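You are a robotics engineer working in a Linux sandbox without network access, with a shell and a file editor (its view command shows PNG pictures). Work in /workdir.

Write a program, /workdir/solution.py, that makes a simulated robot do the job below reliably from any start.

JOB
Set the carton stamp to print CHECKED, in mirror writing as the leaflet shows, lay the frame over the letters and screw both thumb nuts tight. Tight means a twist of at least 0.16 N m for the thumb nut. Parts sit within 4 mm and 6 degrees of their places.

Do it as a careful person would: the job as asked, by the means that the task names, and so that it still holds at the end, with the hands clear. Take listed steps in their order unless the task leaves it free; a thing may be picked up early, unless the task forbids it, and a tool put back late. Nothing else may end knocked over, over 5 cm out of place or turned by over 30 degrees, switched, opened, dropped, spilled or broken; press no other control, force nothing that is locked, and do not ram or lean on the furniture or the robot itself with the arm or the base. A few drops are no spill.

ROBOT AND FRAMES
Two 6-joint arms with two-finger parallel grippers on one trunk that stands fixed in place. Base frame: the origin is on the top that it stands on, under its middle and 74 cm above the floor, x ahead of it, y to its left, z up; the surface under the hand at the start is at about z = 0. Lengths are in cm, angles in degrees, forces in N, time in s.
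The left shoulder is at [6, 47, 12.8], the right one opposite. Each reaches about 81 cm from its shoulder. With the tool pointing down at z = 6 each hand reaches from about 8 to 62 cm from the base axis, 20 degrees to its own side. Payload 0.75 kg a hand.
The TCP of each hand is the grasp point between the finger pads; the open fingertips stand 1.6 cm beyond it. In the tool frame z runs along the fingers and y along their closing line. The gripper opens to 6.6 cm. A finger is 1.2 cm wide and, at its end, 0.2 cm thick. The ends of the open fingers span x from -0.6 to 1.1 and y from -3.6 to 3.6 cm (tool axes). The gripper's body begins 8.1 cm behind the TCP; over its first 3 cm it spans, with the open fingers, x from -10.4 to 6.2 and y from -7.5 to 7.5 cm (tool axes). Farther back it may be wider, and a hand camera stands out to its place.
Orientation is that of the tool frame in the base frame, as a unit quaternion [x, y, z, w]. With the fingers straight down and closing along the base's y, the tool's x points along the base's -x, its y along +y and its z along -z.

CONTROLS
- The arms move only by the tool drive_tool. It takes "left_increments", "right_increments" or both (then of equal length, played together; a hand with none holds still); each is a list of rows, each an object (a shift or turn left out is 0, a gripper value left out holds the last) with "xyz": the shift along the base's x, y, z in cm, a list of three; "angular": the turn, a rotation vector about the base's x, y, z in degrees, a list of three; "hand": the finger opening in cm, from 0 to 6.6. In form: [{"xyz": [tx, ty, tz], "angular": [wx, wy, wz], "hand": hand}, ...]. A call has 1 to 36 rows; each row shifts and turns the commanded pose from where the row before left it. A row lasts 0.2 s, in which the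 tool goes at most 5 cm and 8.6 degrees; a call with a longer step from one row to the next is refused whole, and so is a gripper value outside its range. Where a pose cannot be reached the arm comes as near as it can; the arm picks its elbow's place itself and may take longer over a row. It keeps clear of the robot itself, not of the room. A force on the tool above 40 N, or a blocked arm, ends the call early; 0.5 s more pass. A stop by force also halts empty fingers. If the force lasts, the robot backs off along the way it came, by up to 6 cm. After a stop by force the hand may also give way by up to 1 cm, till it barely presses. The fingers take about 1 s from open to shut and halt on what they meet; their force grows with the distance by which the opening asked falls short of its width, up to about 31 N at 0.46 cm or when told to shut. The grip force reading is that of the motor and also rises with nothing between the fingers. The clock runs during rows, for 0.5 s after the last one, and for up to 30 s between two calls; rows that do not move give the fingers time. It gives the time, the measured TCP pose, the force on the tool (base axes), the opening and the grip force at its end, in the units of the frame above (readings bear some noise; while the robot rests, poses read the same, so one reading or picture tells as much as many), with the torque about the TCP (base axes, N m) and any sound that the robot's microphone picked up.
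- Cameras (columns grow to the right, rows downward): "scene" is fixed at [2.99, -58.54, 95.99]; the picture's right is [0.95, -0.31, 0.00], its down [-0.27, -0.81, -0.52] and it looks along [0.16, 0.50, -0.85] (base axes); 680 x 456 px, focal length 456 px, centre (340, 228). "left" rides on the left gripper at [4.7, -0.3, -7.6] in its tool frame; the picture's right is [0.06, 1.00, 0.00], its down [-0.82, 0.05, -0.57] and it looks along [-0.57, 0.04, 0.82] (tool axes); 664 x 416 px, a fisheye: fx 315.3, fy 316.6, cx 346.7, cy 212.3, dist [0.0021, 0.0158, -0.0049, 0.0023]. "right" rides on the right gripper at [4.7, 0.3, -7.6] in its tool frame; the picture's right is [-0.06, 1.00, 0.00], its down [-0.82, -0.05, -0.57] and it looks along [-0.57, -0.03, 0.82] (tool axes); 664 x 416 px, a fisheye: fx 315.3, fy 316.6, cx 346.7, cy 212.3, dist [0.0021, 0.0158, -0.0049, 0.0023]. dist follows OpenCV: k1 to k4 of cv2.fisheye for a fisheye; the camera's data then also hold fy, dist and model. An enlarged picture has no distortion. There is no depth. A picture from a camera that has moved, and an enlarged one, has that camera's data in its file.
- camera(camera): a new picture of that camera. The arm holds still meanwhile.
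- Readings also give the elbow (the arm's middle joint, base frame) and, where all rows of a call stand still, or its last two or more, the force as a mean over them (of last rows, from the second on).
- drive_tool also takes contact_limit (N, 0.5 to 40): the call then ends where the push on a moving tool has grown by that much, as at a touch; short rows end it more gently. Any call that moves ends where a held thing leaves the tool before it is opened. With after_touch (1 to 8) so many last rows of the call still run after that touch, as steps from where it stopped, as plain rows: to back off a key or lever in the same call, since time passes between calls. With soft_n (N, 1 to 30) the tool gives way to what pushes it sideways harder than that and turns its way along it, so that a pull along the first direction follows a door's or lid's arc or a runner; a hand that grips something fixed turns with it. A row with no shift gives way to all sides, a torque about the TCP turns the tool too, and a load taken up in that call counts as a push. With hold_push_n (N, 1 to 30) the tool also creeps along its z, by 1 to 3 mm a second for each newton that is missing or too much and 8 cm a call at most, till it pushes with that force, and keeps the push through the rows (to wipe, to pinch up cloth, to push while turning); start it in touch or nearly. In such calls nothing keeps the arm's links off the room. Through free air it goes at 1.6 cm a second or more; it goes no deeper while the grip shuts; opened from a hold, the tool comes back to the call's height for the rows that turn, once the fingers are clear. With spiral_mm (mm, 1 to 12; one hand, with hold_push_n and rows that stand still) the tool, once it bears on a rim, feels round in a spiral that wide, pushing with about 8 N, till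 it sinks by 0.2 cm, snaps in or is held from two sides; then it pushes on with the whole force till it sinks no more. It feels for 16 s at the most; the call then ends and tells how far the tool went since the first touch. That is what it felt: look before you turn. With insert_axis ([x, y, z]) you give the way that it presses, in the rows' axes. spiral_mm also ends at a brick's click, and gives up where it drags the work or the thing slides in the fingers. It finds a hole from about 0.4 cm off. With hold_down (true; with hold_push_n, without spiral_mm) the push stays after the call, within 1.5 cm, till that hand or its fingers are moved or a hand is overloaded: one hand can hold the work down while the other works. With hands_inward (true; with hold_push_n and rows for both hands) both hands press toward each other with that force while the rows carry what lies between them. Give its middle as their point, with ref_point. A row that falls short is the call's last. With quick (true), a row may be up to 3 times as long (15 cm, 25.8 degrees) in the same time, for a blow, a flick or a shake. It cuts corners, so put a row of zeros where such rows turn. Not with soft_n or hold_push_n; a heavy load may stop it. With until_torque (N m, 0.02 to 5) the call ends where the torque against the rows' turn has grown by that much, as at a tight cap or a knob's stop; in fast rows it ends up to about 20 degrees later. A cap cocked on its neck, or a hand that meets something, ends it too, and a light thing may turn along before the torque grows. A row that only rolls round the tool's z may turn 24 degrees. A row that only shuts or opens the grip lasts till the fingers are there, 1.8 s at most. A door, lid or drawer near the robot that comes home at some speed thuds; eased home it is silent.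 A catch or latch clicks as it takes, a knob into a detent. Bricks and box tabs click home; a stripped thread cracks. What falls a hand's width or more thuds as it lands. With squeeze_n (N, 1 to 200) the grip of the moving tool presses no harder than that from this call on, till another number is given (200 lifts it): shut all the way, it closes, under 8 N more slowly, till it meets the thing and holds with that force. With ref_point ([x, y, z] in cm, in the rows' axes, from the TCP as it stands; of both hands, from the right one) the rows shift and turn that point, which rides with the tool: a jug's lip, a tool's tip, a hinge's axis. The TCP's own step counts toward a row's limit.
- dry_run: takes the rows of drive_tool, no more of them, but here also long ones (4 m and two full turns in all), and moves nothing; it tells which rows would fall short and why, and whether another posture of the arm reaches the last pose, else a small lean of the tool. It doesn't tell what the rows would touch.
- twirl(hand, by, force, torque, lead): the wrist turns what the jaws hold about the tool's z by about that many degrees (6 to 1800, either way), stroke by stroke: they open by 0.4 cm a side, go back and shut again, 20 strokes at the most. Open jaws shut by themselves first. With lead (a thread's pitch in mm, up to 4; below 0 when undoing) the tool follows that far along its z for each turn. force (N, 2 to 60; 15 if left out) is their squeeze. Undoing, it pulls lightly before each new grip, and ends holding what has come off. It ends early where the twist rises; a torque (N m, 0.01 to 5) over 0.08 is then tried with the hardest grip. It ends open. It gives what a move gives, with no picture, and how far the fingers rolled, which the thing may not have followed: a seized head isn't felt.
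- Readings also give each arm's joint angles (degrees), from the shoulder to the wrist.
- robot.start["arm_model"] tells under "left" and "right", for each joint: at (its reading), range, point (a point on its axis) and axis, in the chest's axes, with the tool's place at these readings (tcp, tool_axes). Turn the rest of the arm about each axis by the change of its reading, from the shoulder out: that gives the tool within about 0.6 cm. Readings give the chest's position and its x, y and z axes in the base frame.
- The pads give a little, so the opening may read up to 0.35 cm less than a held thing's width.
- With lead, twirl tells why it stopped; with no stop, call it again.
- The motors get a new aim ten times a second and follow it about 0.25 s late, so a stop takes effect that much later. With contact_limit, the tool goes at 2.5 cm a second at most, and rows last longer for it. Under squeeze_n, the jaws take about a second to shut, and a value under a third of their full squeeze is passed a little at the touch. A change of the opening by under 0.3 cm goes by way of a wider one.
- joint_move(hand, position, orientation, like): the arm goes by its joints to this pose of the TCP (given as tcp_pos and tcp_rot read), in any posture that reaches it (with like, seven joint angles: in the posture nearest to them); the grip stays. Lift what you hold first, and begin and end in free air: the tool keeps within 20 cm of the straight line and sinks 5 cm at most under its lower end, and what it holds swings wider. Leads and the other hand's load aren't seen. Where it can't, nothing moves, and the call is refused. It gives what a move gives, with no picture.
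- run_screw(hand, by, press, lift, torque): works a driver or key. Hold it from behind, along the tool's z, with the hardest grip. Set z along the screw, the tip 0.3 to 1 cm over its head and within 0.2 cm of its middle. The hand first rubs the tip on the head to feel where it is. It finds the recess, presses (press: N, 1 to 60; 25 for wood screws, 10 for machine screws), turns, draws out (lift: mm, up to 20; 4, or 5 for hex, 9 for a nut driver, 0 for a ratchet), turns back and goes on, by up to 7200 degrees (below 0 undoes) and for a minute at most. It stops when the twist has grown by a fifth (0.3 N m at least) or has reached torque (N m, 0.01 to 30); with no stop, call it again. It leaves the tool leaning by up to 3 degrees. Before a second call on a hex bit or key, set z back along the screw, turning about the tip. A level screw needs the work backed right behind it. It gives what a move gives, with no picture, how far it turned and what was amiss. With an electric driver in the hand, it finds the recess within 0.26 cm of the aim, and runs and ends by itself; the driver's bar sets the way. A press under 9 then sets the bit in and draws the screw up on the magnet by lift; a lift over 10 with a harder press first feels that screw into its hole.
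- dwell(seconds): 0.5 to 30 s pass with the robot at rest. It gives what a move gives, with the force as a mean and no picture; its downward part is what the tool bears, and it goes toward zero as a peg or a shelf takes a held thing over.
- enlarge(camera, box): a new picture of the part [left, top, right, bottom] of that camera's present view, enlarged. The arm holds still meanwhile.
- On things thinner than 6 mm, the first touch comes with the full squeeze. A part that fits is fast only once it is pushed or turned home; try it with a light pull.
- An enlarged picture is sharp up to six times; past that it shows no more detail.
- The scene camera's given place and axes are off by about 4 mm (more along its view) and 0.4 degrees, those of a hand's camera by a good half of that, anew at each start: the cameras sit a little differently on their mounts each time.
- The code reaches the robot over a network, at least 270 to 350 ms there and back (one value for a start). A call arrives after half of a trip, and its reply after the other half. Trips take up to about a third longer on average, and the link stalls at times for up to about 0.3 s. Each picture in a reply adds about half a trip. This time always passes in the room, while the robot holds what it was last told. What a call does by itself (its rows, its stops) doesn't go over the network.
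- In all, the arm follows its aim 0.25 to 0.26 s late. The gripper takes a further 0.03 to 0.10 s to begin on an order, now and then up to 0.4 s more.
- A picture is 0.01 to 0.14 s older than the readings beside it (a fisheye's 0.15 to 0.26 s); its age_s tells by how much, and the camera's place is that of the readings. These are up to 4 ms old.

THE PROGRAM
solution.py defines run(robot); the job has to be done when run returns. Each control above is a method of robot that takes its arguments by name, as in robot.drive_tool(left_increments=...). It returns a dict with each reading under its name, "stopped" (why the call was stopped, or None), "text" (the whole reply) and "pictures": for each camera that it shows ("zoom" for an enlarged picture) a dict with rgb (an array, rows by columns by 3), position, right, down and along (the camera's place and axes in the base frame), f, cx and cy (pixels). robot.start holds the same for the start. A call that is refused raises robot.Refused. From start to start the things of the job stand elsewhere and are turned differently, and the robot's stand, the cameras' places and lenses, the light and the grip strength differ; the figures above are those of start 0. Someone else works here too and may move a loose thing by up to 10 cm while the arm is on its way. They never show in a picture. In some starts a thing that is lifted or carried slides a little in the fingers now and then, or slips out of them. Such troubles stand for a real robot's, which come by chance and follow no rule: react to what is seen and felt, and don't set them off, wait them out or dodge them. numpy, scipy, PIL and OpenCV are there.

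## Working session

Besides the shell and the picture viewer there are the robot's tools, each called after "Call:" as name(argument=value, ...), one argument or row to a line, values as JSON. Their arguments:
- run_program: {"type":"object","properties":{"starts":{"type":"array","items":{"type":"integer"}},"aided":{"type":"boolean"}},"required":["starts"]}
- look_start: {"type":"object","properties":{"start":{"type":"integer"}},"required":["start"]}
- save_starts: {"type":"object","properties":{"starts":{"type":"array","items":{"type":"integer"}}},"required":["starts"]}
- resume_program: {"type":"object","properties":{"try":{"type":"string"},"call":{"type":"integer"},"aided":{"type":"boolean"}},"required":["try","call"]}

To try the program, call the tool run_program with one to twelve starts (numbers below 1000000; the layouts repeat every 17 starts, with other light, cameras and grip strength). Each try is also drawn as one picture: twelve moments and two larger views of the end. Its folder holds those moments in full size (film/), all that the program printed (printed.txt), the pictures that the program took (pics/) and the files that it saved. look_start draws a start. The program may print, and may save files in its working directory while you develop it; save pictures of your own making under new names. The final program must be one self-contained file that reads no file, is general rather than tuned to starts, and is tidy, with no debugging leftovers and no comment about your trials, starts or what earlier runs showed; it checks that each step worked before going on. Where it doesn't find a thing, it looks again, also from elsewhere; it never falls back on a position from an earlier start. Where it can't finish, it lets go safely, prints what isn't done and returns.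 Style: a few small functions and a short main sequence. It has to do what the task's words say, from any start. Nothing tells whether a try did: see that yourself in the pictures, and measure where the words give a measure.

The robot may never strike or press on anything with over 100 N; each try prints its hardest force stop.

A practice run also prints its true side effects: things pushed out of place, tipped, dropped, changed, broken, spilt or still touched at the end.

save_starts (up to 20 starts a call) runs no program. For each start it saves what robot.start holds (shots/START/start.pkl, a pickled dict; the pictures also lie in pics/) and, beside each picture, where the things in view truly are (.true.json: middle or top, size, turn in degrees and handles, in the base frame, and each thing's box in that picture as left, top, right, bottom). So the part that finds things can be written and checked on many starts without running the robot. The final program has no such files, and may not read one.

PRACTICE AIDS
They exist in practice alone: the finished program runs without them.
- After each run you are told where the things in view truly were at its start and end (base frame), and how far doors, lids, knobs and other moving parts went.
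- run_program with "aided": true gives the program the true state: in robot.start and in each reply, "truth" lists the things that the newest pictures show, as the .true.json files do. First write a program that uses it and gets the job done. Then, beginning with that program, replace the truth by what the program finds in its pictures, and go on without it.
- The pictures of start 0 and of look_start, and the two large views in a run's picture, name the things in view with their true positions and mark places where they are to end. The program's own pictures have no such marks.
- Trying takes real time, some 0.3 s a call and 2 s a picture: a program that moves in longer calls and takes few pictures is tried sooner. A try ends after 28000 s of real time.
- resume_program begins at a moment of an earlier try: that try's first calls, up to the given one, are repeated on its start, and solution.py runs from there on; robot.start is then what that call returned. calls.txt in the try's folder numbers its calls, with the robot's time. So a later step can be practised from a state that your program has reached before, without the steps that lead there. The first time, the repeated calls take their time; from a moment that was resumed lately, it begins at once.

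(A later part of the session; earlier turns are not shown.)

```bash
cd /workdir && cat src/d_arm.py src/f_plan.py
```

```text
# ------------------------------------------------------------------ the arms

POINT_DOWN = pose(turn=(0, 180, 0))
TRAVEL_HEIGHT = 18.3


def row(motion):
    return {"xyz": motion[:3].tolist(), "angular": motion[3:].tolist()}


class Thing:
    def __init__(self, shape, T, sure=False):
        self.shape, self.pose, self.sure = shape, T, sure

    @property
    def at(self):
        return self.pose[:3, 3]

    def hull(self, margin=0.0):
        return apply(self.pose, self.shape.corners + margin * np.sign(self.shape.corners))


class Alignment:
    """Kalman filter for the stamp's place and for how far each hand truly lies from its reading.

    A hand's error is a sum of smooth terms in its posture and a local term that fades away from the last picture."""
    SIGMAS = np.repeat([(0.5, 4), (0.3, 1.3), (0.3, 1.3), (0.3, 1.3), (0.06, 0.3), (0.06, 0.3), (0.08, 0.4)], 3, axis=1).ravel()

    def __init__(self):
        self.state, self.covariance = np.zeros(87), spread(*self.SIGMAS, *self.SIGMAS, 5, 5, 20)
        self.first_stamp = None

    @property
    def stamp(self):
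        x, y, yaw = self.state[84:]
        return nudge(self.first_stamp, np.array([x, y, 0, 0, 0, yaw]))

    @staticmethod
    def nearness(A, B):
        distance = norm(gap(A, B) / [10, 10, 10, 80, 80, 80])
        return 0.99 * np.exp(-0.1 * distance - distance ** 2)

    def slopes(self, arm, reading):
        out = reading[:3, 3] - arm.shoulder
        azimuth, roll = heading(out), np.radians(heading(reading[:3, 1]) - heading(out))
        terms = [1, (norm(out[:2]) - 45) / 20, out[2] / 15, (abs(azimuth) - 55) / 45, np.cos(roll), np.sin(roll), self.nearness(arm.looked_from, reading)]
        H = np.zeros((6, 87))
        H[:, 42 * arm.number:][:, :42] = np.kron(terms, np.kron(np.eye(2), pose(turn=(0, 0, azimuth))[:3, :3]))
        return H

    def error(self, arm, reading):
        return self.slopes(arm, reading) @ self.state

    def loosen(self, arm):
        """Trust the hand's place less, after a picture that didn't agree with it."""
        local = np.arange(36, 42) + 42 * arm.number
        self.covariance[local, local] += 16 * self.SIGMAS[36:] ** 2

    def advance(self, arm, reading):
        kept, local = np.ones(87), np.arange(36, 42) + 42 * arm.number
        kept[local] = self.nearness(arm.looked_from, reading)
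        self.state, self.covariance = kept * self.state, kept * self.covariance * kept[:, None]
        self.covariance[local, local] += (1 - kept[local] ** 2) * self.SIGMAS[36:] ** 2
        arm.looked_from = reading

    def measure(self, view, shape, expected, sigmas, reach=0.0):
        """Fit a thing that is expected within these sigmas and learn from it; gives its pose, or None if it doesn't fit."""
        self.advance(view.arm, view.reading)
        lever = np.eye(6)
        lever[:3, 3:] = np.cross(np.radians(np.eye(3)), expected[:3, 3] - view.reading[:3, 3]).T
        H = -lever @ self.slopes(view.arm, view.reading)
        H[[0, 1, 5], [84, 85, 86]] = shape.name == "stamp"
        doubt = H @ self.covariance @ H.T + spread(*sigmas)
        found = locate(view, shape, expected, doubt, reach)
        surprise = gap(expected, found.pose)
        if found.share < 0.45 + 0.3 * ramp(norm(surprise / [1, 1, 1, 3, 3, 3]), 0.5, 1.3) or surprise @ inv(doubt) @ surprise > 60:
            return None
        gain = self.covariance @ H.T @ inv(doubt)
        self.state = self.state + gain @ surprise
        self.covariance = self.covariance - gain @ (doubt - found.covariance) @ gain.T
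        before = view.camera
        return view.refresh().camera @ inv(before) @ found.pose


class HandView(View):
    """A picture from a hand, without the fingers."""

    def __init__(self, arm, picture, reading):
        self.arm, self.reading = arm, reading
        super().__init__(picture, None, arm.tone)
        self.refresh()
        for finger in fingers(arm.opening):
            self.hide(apply(self.tool, finger))

    def refresh(self):
        self.tool = self.arm.truly(self.reading)
        self.camera = self.tool @ self.arm.mount
        return self


class Arm:
    """One arm with its hand camera. Poses given to it and taken from it are true poses, as far as they are known."""
    UPPER, FORE, HAND = 30.6, 30.0, 20.0

    def __init__(self, robot, side, alignment):
        self.robot, self.side, self.alignment, self.number = robot, side, alignment, int(side == "right")
        self.shoulder = np.add(robot.start["arm_model"][side]["point"][1], robot.start["chest position"])
        self.held, self.grip, self.barred = None, None, []
        self.note(robot.start)
        self.looked_from, self.fisheye = self.reading, robot.start["pictures"][side]
        self.tone, self.mount = table_tone(self.fisheye["rgb"]), inv(self.reading) @ camera_pose(self.fisheye)

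    def calibrate(self, views):
        """Find where the camera truly sits, by the open fingertips that all these pictures have in common."""
        view = View(dict(self.fisheye, rgb=np.median([view.lens["rgb"] for view in views], 0)), self.mount, self.tone)
        _, start = search([view], OPEN_TIPS, [pose((0, 0, FINGER_END + z)) for z in np.arange(-1.2, 1.3, 0.15)], 1.2, 0.1)[0]
        self.mount = pose((0, 0, FINGER_END)) @ inv(fit(view, OPEN_TIPS, start, start, spread(*[0.3] * 6), 0.3).pose) @ self.mount

    def note(self, reply):
        self.reading, self.opening = pose(reply[self.side + "_tcp_pos"]), reply[self.side + "_grip_width"]
        self.reading[:3, :3] = Rotation.from_quat(reply[self.side + "_tcp_rot"]).as_matrix()
        self.push, self.twist = reply[self.side + "_contact_force"][2], -self.reading[:3, 2] @ reply[self.side + "_moment"]

    def truly(self, reading):
        return nudge(reading, self.alignment.error(self, reading))

    def as_read(self, T):
        return nudge(T, -self.alignment.error(self, nudge(T, -self.alignment.error(self, T))))

    @property
    def tool(self):
        return self.truly(self.reading)

    def posture(self, reading):
        """Stretch from shoulder to wrist, the wrist's bend, and its roll as the tool's heading against the arm's."""
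        wrist = reading[:3, 3] - self.HAND * reading[:3, 2] - self.shoulder
        stretch, level = norm(wrist), unit(wrist * [1, 1, 0])
        corner = np.arccos(np.clip((stretch ** 2 + self.FORE ** 2 - self.UPPER ** 2) / (2 * stretch * self.FORE), -1, 1))
        slope = np.arcsin(wrist[2] / stretch) - corner
        forearm = level * np.cos(slope) + UP * np.sin(slope)
        hinge = unit(np.cross(forearm, reading[:3, 2])) @ reading[:3, :3]
        return stretch, np.degrees(np.arccos(forearm @ reading[:3, 2])), np.degrees(np.arctan2(-hinge[0], hinge[1])), heading(wrist)

    def strain(self, T):
        """0 for an easy pose, growing toward the arm's limits, infinite beyond them."""
        stretch, bend, roll, _ = self.posture(self.as_read(T))
        if not (16 < stretch < 60 and 20 < bend < 124 and abs(roll) < 172) or any(norm((T - other) * [9, 9, 9, 1]) < 2 for other in self.barred):
            return np.inf
        return ramp(stretch, 55, 59) ** 2 + ramp(abs(roll), 145, 168) ** 2 + 10 * (stretch > 59 or bend > 122 or abs(roll) > 168)

    def leaned(self, reading):
        """The pose, with the tool leaning outward as far as it takes to reach it."""
        axis = np.cross(unit((reading[:3, 3] - self.shoulder) * [1, 1, 0]), UP)
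        for _ in range(30):
            stretch, bend, *_ = self.posture(reading)
            if stretch > 58.5 or bend > 120:
                reading = nudge(reading, np.r_[0, 0, 0, 2 * axis])
        return reading

    def unwound(self, reading):
        """A pose as place, lean and heading, the heading counted so that the wrist never rolls through its stop."""
        lean = tipping(-UP, reading[:3, 2])
        _, _, roll, azimuth = self.posture(reading)
        yaw = heading((pose(turn=-lean) @ reading)[:3, 1]) - 90
        return np.r_[reading[:3, 3], lean[:2], azimuth + roll + wrap(yaw - azimuth - roll)]

    def path(self, readings, step, turn):
        """Rows that go in straight lines through these read poses, with a halt at each corner."""
        marks, rows = [self.unwound(T) for T in (self.reading, *readings)], []
        for a, b in zip(marks, marks[1:]):
            count = int(max(norm(b[:3] - a[:3]) / step, norm(b[3:] - a[3:]) / turn)) + 1
            poses = [pose(m[:3], (*m[3:5], 0)) @ pose(turn=(0, 0, m[5])) for m in np.linspace(a, b, count + 1)]
            rows += [row(gap(A, B)) for A, B in zip(poses, poses[1:])] + [{}]
        return rows[:-1]

    def route(self, goal):
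        """Read poses that lead up and across the table, above everything on it, to over this one."""
        return [self.leaned(raised(T, max(0, TRAVEL_HEIGHT - T[2, 3]))) for T in (self.reading, goal)]

    def reaches(self, T):
        """Whether the hand can travel to T and a little lower without meeting the arm's limits or the robot itself."""
        goal = self.as_read(raised(T, -0.4))
        rows = self.path([*self.route(goal), goal], 20, 40)
        short = f" {len(rows)} (" in self.robot.dry_run(**{self.side + "_increments": rows})["text"]
        self.barred += [T] * short
        return not short

    def drive(self, rows, **options):
        for first in range(0, len(rows), 36):
            reply = self.robot.drive_tool(**{self.side + "_increments": rows[first:first + 36]}, **options)
            self.note(reply)
            if self.held and (self.opening < 1.0 or "left the tool" in (reply["stopped"] or "")):
                name, self.held = self.held.shape.name, None
                raise Trouble(f"the {name} has slipped out of the fingers")
            if reply["stopped"]:
                return reply["stopped"]

    def glide(self, reading, step=4.0, **options):
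        """Go straight to this read pose, without correction."""
        stopped = self.drive(self.path([reading], step, 7.5), **options)
        if stopped:
            raise Trouble(f"the {self.side} arm was stopped: {stopped}")

    def travel(self, T, settle=0.5, level=False):
        """Go along the route and come down to T. With level, a mere turn is made on the spot."""
        goal = self.as_read(T)
        if norm(gap(self.reading, goal)[:2]) > 2.5 or norm(gap(self.reading, goal)[3:]) > 20 and not level:
            up, over = self.route(goal)
            if self.reading[2, 3] < TRAVEL_HEIGHT - 2:
                self.glide(up, step=3)
            self.glide(over)
        if settle:
            self.move(T, settle)

    def move(self, T, within=0.1):
        """Go straight to T and correct till the hand is there or bears on something."""
        goal, lag = self.as_read(T), np.zeros(6)
        for _ in range(6):
            before, miss = self.reading, gap(self.reading, goal)
            if norm(miss[:2]) < within and abs(miss[2]) < 0.08 + within and norm(miss[3:]) < 0.4 + 3 * within:
                return
            if norm(miss[:3]) < 1.5:
                miss[:3] = np.clip(miss[:3], -2 - lag[:3], 2 - lag[:3])
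            self.glide(nudge(before, miss), step=2, **({"contact_limit": 20} if -4 < miss[2] < -0.8 else {}))
            lag += miss - gap(before, self.reading)
            if self.push > 8:
                self.glide(raised(self.reading, 0.25))
                if self.reading[2, 3] > goal[2, 3] + 0.7:
                    raise Trouble("something is in the hand's way")
                return
        if norm(gap(self.reading, goal)[:3]) > within + 0.7:
            raise Trouble(f"the {self.side} hand does not get to its goal")

    def sink(self, T, step=0.25):
        """Come down to T in short steps, each corrected sideways, till the hand is there or rests on something.

        The joints then keep turning one way, so their backlash doesn't throw the hand aside."""
        goal, resting = self.as_read(T), 0
        for _ in range(30):
            miss, touching = gap(self.reading, goal), self.push > 4.5
            resting += touching
            if miss[2] > -0.12 or resting > 3:
                return
            self.glide(nudge(self.reading, np.r_[0.7 * miss[:2], -step * (not touching), 0.7 * miss[3:]]))

    def open(self, width):
        self.held = None
        self.drive([{"hand": width}])

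    def close(self, squeeze=200):
        self.drive([{"hand": 0}], squeeze_n=squeeze)

    def roll(self, angle, step, pitch=0.0, **options):
        """Turn clockwise about the tool's axis, advancing by pitch with each full turn."""
        count = int(np.ceil(abs(angle) / step))
        return self.drive([row(np.kron([pitch / 360, 1], self.reading[:3, 2]) * angle / count)] * count, **options)

    def press(self, force, rows, way=-UP):
        """Creep along this true direction till the hand pushes with that force."""
        way = self.reading[:3, :3] @ self.tool[:3, :3].T @ way
        return self.drive([{}] * rows, hold_push_n=force, insert_axis=way.tolist())

    def look(self, points=None, least=110):
        """A picture from this hand; enlarged about the points, if there are any."""
        if points is None:
            picture = self.robot.camera(camera=self.side)["pictures"][self.side]
        else:
            height, width = self.fisheye["rgb"].shape[:2]
            pixels = project(self.fisheye, self.tool @ self.mount, points).clip(0, (width, height))
            size = np.clip(np.ptp(pixels, axis=0).max(), least, height - 2)
            corner = ((pixels.min(0) + pixels.max(0) - size) / 2).clip(0, (width - size, height - size))
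            picture = self.robot.enlarge(camera=self.side, box=np.int32([*corner, *corner + size]).tolist())["pictures"]["zoom"]
        return HandView(self, picture, self.reading)


# ------------------------------------------------------------------ choosing grips and resting places

# hand: the tool's pose in the thing's frame; regrips: how often the thing must be set down before it can go to its place.
Grip = collections.namedtuple("Grip", "hand opening cost regrips")
Pick = collections.namedtuple("Pick", "cost arm grip direct total")
LOOK_BACK = 7.0
REGRIP_COST = 5.0


def backed(tool, distance):
    return tool @ pose((0, 0, -distance))


def grips(shape):
    def grip(yaw, lean, side, pinch, opening, regrips, cost=0.0):
        hand = pose(turn=(0, 0, yaw)) @ POINT_DOWN @ pose(turn=(0, lean, 0)) @ pose(turn=(side, 0, 0)) @ pose(np.negative(pinch))
        return Grip(hand, opening, cost + abs(side) / 10 + (not regrips) * abs(lean) / 10, regrips)

    if shape is FRAME:
        return [grip(yaw, lean, 0, (0.28, 0, depth), 6.6, 0, depth - 1.2) for yaw in (0, 180) for depth in (1.2, 1.5) for lean in (0, 12, -12, 24, -24)]
    if shape is NUT:
        pinches = {0: 1.3, 15: 1.3, 25: 1.3, 36: 1.4, 48: 1.45, 132: 1.45, 144: 1.4, 180: 1.35}
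        return [grip(yaw, lean, 0, (0.1 if depth < 1.4 else 0.28, 0, depth), 3.8, (size > 15) + (size > 90) + (size > 150))
                for yaw in range(0, 360, 20) for size, depth in pinches.items() for lean in {size, -size}]
    leans = (0, 10, 20, 30, 40, 50, 60, 75, 90, 105, 130, 140, 180)
    wide = [grip(yaw, lean, 0, (0.28, 0, 1.25), 5.2, 0, 1) for yaw in (0, 180) for lean in (0, 10, -10)]
    return wide + [grip(yaw, way * lean, side, (0.28, 0, 1.25), 3.3 if yaw % 180 else 4.2, (yaw % 180 + abs(side) > 0 or lean > 10) + (lean > 55) + (lean > 145))
            for yaw in (0, 90, 180, 270) for lean in leans for way in (1, -1) for side in (0, 15, -15)
            if (way > 0 or lean % 180) and (lean < 100 or yaw % 180)]


def equivalents(shape, T):
    """The poses in which the shape looks the same as in T."""
    step = 20 if shape is NUT else 180 if shape in (FRAME, BLOCKS["H"]) else 360
    return [T @ pose(turn=(0, 0, yaw)) for yaw in range(0, 360, step)]


def easiest(arm, hand, goals):
    return min((arm.strain(T @ hand) + arm.strain(raised(T, 4) @ hand), k) for k, T in enumerate(goals))


class Planner:
    """Finds the next move that brings a thing toward its place, setting it down on the way where that is needed."""

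    def __init__(self, scene, thing, place):
        self.scene, self.shape, self.obstacles = scene, thing.shape, scene.obstacles(but=thing)
        goals, self.options = equivalents(thing.shape, scene.stamp @ place), []
        for arm, grip in itertools.product(scene.arms, grips(thing.shape)):
            ahead = REGRIP_COST * grip.regrips or min(easiest(arm, grip.hand, goals)[0], REGRIP_COST)
            self.options.append(Pick(grip.cost + ahead, arm, grip, ahead < REGRIP_COST, None))
        self.takers = {option.arm for option in self.options if option.direct}
        self.options = sorted((option._replace(cost=option.cost + (option.arm not in self.takers)) for option in self.options), key=lambda o: o.cost)

    def effort(self, arm, tool, opening, floor):
        """How awkward it is to bring the hand to this pose along its own axis; infinite if it can't be done."""
        if tool[2, 2] > -0.55:
            return np.inf
        cost = arm.strain(tool) + arm.strain(backed(tool, LOOK_BACK)) + 4 * (1 + tool[2, 2])
        for points, least, ample, lowest in ((np.concatenate(fingers(opening)), 0.25, 1.0, 0.03), (BODY, 0.8, 3.0, 0.9)):
            if cost < np.inf:
                swept = apply(tool, np.concatenate([points - back * UP for back in (0, 2, 4, LOOK_BACK)]))
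                room = clearance(swept, self.obstacles)
                tight = 8 * ramp(room, ample, least) ** 4 + 10 * (room < least)
                cost += tight if room > least / 5 and swept[:, 2].min() > floor + lowest else np.inf
        return cost

    def cost(self, plan, T):
        floor = min((self.shape.points @ T[2, :3]).min() + T[2, 3], 0.7)
        return plan.cost + self.effort(plan.arm, T @ plan.grip.hand, plan.grip.opening, floor)

    def pick(self, T, bound=np.inf):
        """The best way to pick the thing up from the pose T, or None if there is none that costs less than bound."""
        best = None
        for option in self.options:
            if option.cost >= bound:
                break
            cost = self.cost(option, T)
            if cost < bound:
                best, bound = option._replace(total=cost), cost
        return best

    def proven_pick(self, T):
        """The best pick that the robot itself finds within reach."""
        plan = self.pick(T)
        while plan and not self.scene.use(plan.arm).reaches(T @ plan.grip.hand):
            plan = self.pick(T)
        return plan

    def spots(self, arm):
        """Bare places on the table, the best first: roomy, near the stamp, and within reach of this arm and the one that goes on."""
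        ranked, spots = [], []
        for at in grid(np.arange(5, 54, 1.5), np.arange(-42, 43, 1.5), [0]):
            distance = {other: norm((at - other.shoulder)[:2]) for other in self.scene.arms}
            reach = max(55, distance[arm], min((distance[taker] for taker in self.takers), default=0))
            if min(distance.values()) > 24 and distance[arm] < 62 and (room := clearance(at[None], self.obstacles)) > 3.5:
                ranked.append((norm(at - self.scene.stamp[:3, 3]) / 5 - min(room, 10) + reach, *at))
        for _, *at in sorted(ranked):
            if len(spots) < 40 and all(norm(other - at) > 2.9 for other in spots) and bare(self.scene.views, at, 0):
                spots.append(np.array(at))
        return spots

    def rest(self, arm, opening, spots):
        """Where to set the held thing down so that it goes on most easily; it may be let go a little tilted."""
        hand, best, bound = inv(arm.grip), None, np.inf
        if self.shape is FRAME:
            return (self.scene.frame_rest,) * 2
        others = np.outer((90, -90, 180), unit(hand[:3, 1] * [1, 1, 0])) if self.shape is NUT else LYING[:4]
        turns = [turn for turn in (UPRIGHT, *others) if (pose(turn=turn) @ hand)[2, 2] < -0.35]
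        for turn, at, yaw in itertools.product(turns, spots, range(0, 360, 30)):
            if bound < 0.2 + (REGRIP_COST + 2) * round(norm(turn) / 90):
                break
            T = resting(self.shape, at, turn, yaw)
            upright_tool = tipping((T @ hand)[:3, 2], -UP)
            tilted = nudge(T, np.r_[0, 0, 0, unit(upright_tool) * np.clip(norm(upright_tool) - 32, 0, 16)])
            tilted = raised(tilted, -apply(tilted, self.shape.points)[:, 2].min())
            cost = self.effort(arm, tilted @ hand, opening, -0.3)
            onward = self.pick(T, bound - cost) if cost < bound else None
            if onward:
                best, bound = (tilted, T), cost + onward.total
        return best
```

```bash
cd /workdir && cat src/g_job.py
```

```text
# ------------------------------------------------------------------ handling

TORQUE, THREAD_PITCH = 0.24, 0.1
# Where to aim (x, y on the stamp) in one try after another. The letters, which serve as landmarks, have some play along x.
AIMS = ((0, 0), (-0.08, 0), (0.08, 0), (0, 0.07), (0, -0.07), (-0.18, 0), (0.14, 0), (-0.28, 0))


class Handler(Scene):
    """Finds loose things and gets them into a hand."""

    def find(self, shape, place):
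        """What has fallen on the stamp, or else the handiest thing of this shape, or else a block that may turn out to be one."""
        for stations in (*STATIONS[::-1], None):
            things = [t for t in self.loose if t.at[2] > STAMP_TOP] or [t for t in self.loose if t.shape is shape] or self.doubtful(shape)
            if things:
                return min(things, key=lambda thing: getattr(Planner(self, thing, place).pick(thing.pose), "total", np.inf))
            if stations:
                self.survey(stations)
        raise Trouble(f"no {shape.name} is to be seen within reach")

    def doubtful(self, shape):
        """Blocks that lie on their side, or whose letter was read from afar and is one too many."""
        count = collections.Counter(thing.shape for thing in self.loose + self.placed)
        return [thing for thing in self.loose if shape in LETTERS and thing.shape in LETTERS and not thing.sure
                and (not upright(thing.pose) or count[thing.shape] > max(1, TYPE.count(thing.shape)))]

    def measure_held(self, arm, view):
        """See how the thing lies in the fingers; it may have slid or turned there."""
        shape, expected = arm.held.shape, view.tool @ arm.grip
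        doubt = spread(0.08, 0.08, 0.2, 2, 2, 2) if shape is NUT else spread(0.3, 0.3, 0.3, 5, 5, 5)
        found = fit(view, shape, expected, expected, doubt, 0.5)
        if found.share < (0.6 if shape in LETTERS else 0.8):
            poses = [view.tool @ pose((0, 0, 1.25 + slide), (0, turn, 0)) @ pose((0, 0, -1.25)) @ arm.grip for slide, turn in grid((0, 0.5), range(-40, 41, 4))]
            fits = [fit(view, shape, T, T, doubt, 0.5) for _, T in search([view], shape, poses, 0.8, 0.1)[:3]]
            found = max(found, *fits, key=lambda f: f.share - 0.08 * (f is not found))
        if found.share < 0.35:
            raise Trouble(f"the {shape.name} does not lie in the fingers as it should")
        arm.grip = inv(view.tool) @ found.pose

    def approach(self, thing, place):
        """Bring a hand to where it can see the thing well and go straight in; gives the plan for that."""
        for attempt in range(4):
            planner, T = Planner(self, thing, place), thing.pose
            plan = planner.proven_pick(T) or attempt == 0 and planner.proven_pick(T := raised(T, 3))
            if not plan:
                break
            plan.arm.open(plan.grip.opening)
            plan.arm.travel(backed(T @ plan.grip.hand, LOOK_BACK), settle=0.8)
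            self.inspect(plan.arm, thing)
            planner = Planner(self, thing, place)
            cost = planner.cost(plan, thing.pose)
            if cost < np.inf and not planner.pick(thing.pose, cost - 1.5 - 4 * attempt) and plan.arm.reaches(thing.pose @ plan.grip.hand):
                return plan
        self.loose.remove(thing)
        raise Trouble(f"the {thing.shape.name} is out of reach")

    def pick(self, thing, plan):
        arm, hand = plan.arm, plan.grip.hand
        arm.move(backed(thing.pose @ hand, 2.8), 0.15)
        self.inspect(arm, thing)
        arm.move(thing.pose @ hand, 0.1)
        arm.close()
        if thing.shape in LETTERS and arm.opening > 3.3:
            arm.open(plan.grip.opening)
            arm.move(backed(thing.pose @ hand, 0.4), 0.1)
            arm.close()
        if arm.opening < 1.0:
            raise Trouble(f"the fingers have missed the {thing.shape.name}")
        if thing.shape is FRAME and self.frame_rest is None:
            self.frame_rest = thing.pose
        self.loose.remove(thing)
        for view in self.views:
            view.hide(thing.hull(0.8), fill=1)
        arm.held, arm.grip = thing, inv(arm.tool) @ thing.pose
        arm.grip[1, 3] = 0
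        arm.glide(raised(arm.reading, 4), step=1.5)
        self.measure_held(arm, arm.look(apply(arm.tool @ arm.grip, 1.4 * thing.shape.corners)))

    def reach_rest(self, arm, planner, opening):
        """Carry the held thing to over a resting place that is within reach and still bare; gives that rest."""
        shape, spots = planner.shape, planner.spots(arm)
        while rest := planner.rest(arm, opening, spots):
            at = rest[1][:3, 3] * [1, 1, 0]
            if shape is FRAME or arm.reaches(rest[0] @ inv(arm.grip)):
                arm.travel(raised(rest[0], 10) @ inv(arm.grip), settle=0)
                view = arm.look()
                view.hide(apply(view.tool @ arm.grip, 1.3 * shape.corners))
                if shape is FRAME or bare([view], at, 1):
                    return rest
                spots = [spot for spot in spots if norm(spot - at) > 1]
        raise Trouble(f"there is no room to set the {shape.name} down")

    def set_down(self, arm, place):
        thing, opening = arm.held, min(arm.opening + 1.6, 6.6)
        held, settled = self.reach_rest(arm, Planner(self, thing, place), opening)
        arm.move(raised(held, 1.2) @ inv(arm.grip), 0.3)
        arm.press(2, 14)
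        thing.pose, thing.sure = settled.copy(), False
        thing.pose[:2, 3] = (arm.tool @ arm.grip)[:2, 3]
        self.loose.append(thing)
        arm.open(opening)
        arm.glide(backed(arm.reading, 5), step=2)

    def fetch(self, shape, place):
        """Get such a thing into a hand that can put it into its place."""
        for _ in range(6):
            thing = self.find(shape, place)
            plan = self.approach(thing, place)
            if thing.shape is shape or thing.at[2] > STAMP_TOP or not upright(thing.pose):
                self.pick(thing, plan)
                if plan.direct and thing.shape is shape:
                    return plan.arm
                self.set_down(plan.arm, place)
        raise Trouble(f"no good grip on the {shape.name}")

    def recover(self, place):
        """Free the hand after a mishap, and look for what may have fallen or been moved."""
        arm, at = self.busy, self.busy.tool[:3, 3]
        if arm.held:
            return self.set_down(arm, place)
        arm.open(max(arm.opening, 4.2))
        arm.glide(arm.leaned(backed(arm.reading, 4)), step=2)
        self.look_around(at * [1, 1, 0])


class Job(Handler):
    """Puts the things together on the stamp. Places are poses relative to the stamp."""

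    def anchor(self, view):
        for reach in (1.0, 2.0):
            if self.sight_stamp(view, reach):
                return
            self.alignment.loosen(view.arm)
        raise Trouble("the stamp is not seen where it should be")

    def observe(self, arm):
        """Measure the held thing and the stamp in one picture; gives the thing's pose on the stamp."""
        shape = arm.held.shape
        view = arm.look(apply(arm.tool, grid((-13 if shape is FRAME else -6, 4), (-3.3, 3.3), [2.5])))
        view.screen = self.landmark, self.stamp
        self.measure_held(arm, view)
        view.screen = None
        for part in shape.parts:
            view.hide(apply(view.tool @ arm.grip, part))
        self.anchor(view)
        return inv(self.stamp) @ arm.tool @ arm.grip

    def hand_at(self, arm, place):
        tool = self.stamp @ place @ inv(arm.grip)
        if arm.strain(tool) == np.inf or norm(tipping(tool[:3, 2], -UP)) > {FRAME: 30, NUT: 24}.get(arm.held.shape, 18):
            raise Trouble(f"the {arm.held.shape.name} has turned too far in the fingers")
        return tool

    def bring(self, shape, place, rim, seated, aside=0.0):
        """Fetch a thing and lower it past the rim, at that height over its place, till it is off by less than seated (x, y, z)."""
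        arm = self.fetch(shape, place)
        places = equivalents(shape, place)
        place = places[easiest(arm, inv(arm.grip), [self.stamp @ T for T in places])[1]]
        clear = 0.7 * (aside > 0)
        arm.travel(self.hand_at(arm, pose((clear, 0, rim + 3)) @ place))
        for x, y in AIMS:
            for shift, step in (((clear, 0, rim + 1.3), 0.45), ((aside + x, y, rim + 0.4), 0.25), ((aside + x, y, -0.3), 0.25)):
                self.observe(arm)
                arm.sink(self.hand_at(arm, pose(shift) @ place), step)
            miss = gap(place, self.observe(arm))
            if (np.r_[abs(miss[:2]), miss[2]] < seated).all():
                return arm, place
            arm.move(self.hand_at(arm, pose((aside, 0, rim + 2.2)) @ place), 0.4)
        raise Trouble(f"the {shape.name} does not go into its place")

    def let_go(self, arm, opening, rise):
        thing = arm.held
        thing.pose = inv(self.stamp) @ arm.tool @ arm.grip
        arm.open(opening)
        arm.glide(raised(arm.reading, rise), step=2)
        return thing

    def check(self, arm, thing, place, limits):
        """Measure a thing on the stamp. If it is further from its place than the limits, it counts as loose again."""
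        shape, expected = thing.shape, self.stamp @ place
        view = arm.look(apply(expected, grid((-12, 12) if shape is FRAME else (-4.5, 4.5), (-3.5, 3.5), [0])))
        own = HandView(arm, view.lens, view.reading)
        self.placed = [other for other in self.placed if other is not thing]
        for part in shape.parts:
            view.hide(apply(self.stamp @ thing.pose, part))
        self.anchor(view)
        own.refresh().screen = self.landmark, self.stamp
        doubt = spread(0.1, 0.1, 0.5, 2, 2, 2) if shape is NUT else spread(0.4, 0.3, 0.3, 3, 3, 3)
        found = max((fit(own, shape, self.stamp @ T, self.stamp @ place, doubt, 0.5) for T in (place, thing.pose)), key=lambda f: f.share)
        thing.pose = inv(self.stamp) @ found.pose
        if found.share < 0.5 or (abs(gap(place, thing.pose)) > limits).any():
            found = self.identify(own, Thing(shape, found.pose))
            self.loose += [Thing(shape, found.pose)] * int(found.share > 0.55)
            raise Trouble(f"the {shape.name} does not sit in its place")
        self.placed.append(thing)

    def set_letter(self, shape, place):
        room = CHANNEL_END - place[0, 3] - shape.half[0]
        arm, place = self.bring(shape, place, CHANNEL_DEPTH, (3, 0.5, 0.22), aside=min(0.6, room / 2))
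        for _ in range(3 * int(room > 1)):
            arm.press(3, 14, -self.stamp[:3, 0])
            if self.observe(arm)[0, 3] < place[0, 3] + 0.15:
                break
        self.check(arm, self.let_go(arm, 5.0, 5), place, (0.6, 0.25, 0.27, 7.5, 7.5, 5))

    def lay_frame(self, shape, place):
        arm, place = self.bring(shape, place, 1.8, (0.6, 0.5, 0.8), aside=-0.04)
        self.check(arm, self.let_go(arm, 6.6, 8), place, (0.35, 0.25, 0.3, 4, 1.5, 2))

    def nut_on(self, place):
        """The nut that already sits on this stud, if there is one."""
        for thing in [thing for thing in self.loose if thing.shape is NUT]:
            T = inv(self.stamp) @ thing.pose
            if norm(gap(place, T)[:2]) < 0.7 and T[2, 2] > 0.98:
                self.loose.remove(thing)
                return Thing(NUT, pose(place[:3, 3] + 0.6 * UP))
        return next((thing for thing in self.placed if thing.shape is NUT and norm(thing.at - place[:3, 3]) < 3), None)

    def screw_nut(self, shape, place):
        nut = self.nut_on(place) or self.let_go(self.bring(shape, place, 1.1, (0.18, 0.18, 0.83))[0], 3.8, 2)
        hands, seated = [pose(turn=(0, 0, yaw)) @ POINT_DOWN @ pose((0, 0, -1.45)) for yaw in range(0, 360, 5)], False
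        arm = self.use(min(self.arms, key=lambda arm: arm.posture(self.stamp @ place @ hands[0])[0].clip(54) - 0.5 * (arm is self.busy)))
        heights = []
        while len(heights) < 20 and sum(height < 0.2 for height in heights) < 7:
            hand = min(hands, key=lambda hand: abs(arm.posture(arm.as_read(self.stamp @ place @ hand))[2] - (60 if seated else 145)))
            arm.open(3.8)
            arm.travel(self.stamp @ pose(nut.at + UP * 0.7) @ hand, settle=0.3, level=True)
            self.check(arm, nut, place, (0.3, 0.3, 0.9, 8, 8, 180))
            heights.append(nut.at[2] - place[2, 3])
            arm.sink(self.stamp @ pose(nut.at) @ hand, 0.2)
            if not seated:
                arm.close(12)
                push = {"hold_push_n": 1.5} if heights[-1] > 0.35 else {}
                if push:
                    arm.press(1.5, 5)
                seated = bool(arm.roll(288, 8, THREAD_PITCH, until_torque=0.08, **push))
            elif heights[-1] > 0.25 or not self.tighten(arm):
                seated = False
            else:
                arm.open(3.8)
                return arm.glide(raised(arm.reading, 4))
        self.placed.remove(nut)
        self.loose.append(Thing(NUT, self.stamp @ nut.pose @ pose(turn=(180, 0, 0))))
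        raise Trouble("the nut does not get tight and may be upside down")

    def tighten(self, arm):
        """Turn on in small steps with the full grip; tells whether the twist has reached TORQUE."""
        arm.close()
        slack = arm.twist
        for _ in range(25):
            arm.roll(4, 2)
            if min(arm.twist, arm.twist - slack) > TORQUE:
                return True
        return False

    def persist(self, step, shape, place):
        """Try a step again and again, freeing the hand after each mishap."""
        for attempt in range(8):
            try:
                if attempt:
                    self.recover(place)
                step(shape, place)
                return True
            except (Trouble, self.robot.Refused) as trouble:
                print(f"At the {shape.name}: {trouble}.")
        return False

    def retire(self):
        """Set down what is still held and take the hand out of the way."""
        for action in (lambda: self.busy.held and self.set_down(self.busy, pose()), lambda: self.busy.open(4.0), lambda: self.use(None)):
            with contextlib.suppress(Trouble, self.robot.Refused):
                action()


def run(robot):
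    job = Job(robot)
    steps = [(job.set_letter, block, place) for block, place in zip(TYPE, LETTER_PLACES)]
    steps += [(job.lay_frame, FRAME, FRAME_PLACE)] + [(job.screw_nut, NUT, place) for place in NUT_PLACES]
    with contextlib.suppress(Trouble, robot.Refused):
        if any(job.survey(stations) for stations in STATIONS):
            while steps and job.persist(*steps[0]):
                steps.pop(0)
    job.retire()
    print("Not done: " + ", ".join(shape.name for _, shape, _ in steps) if steps else "Done.")
```

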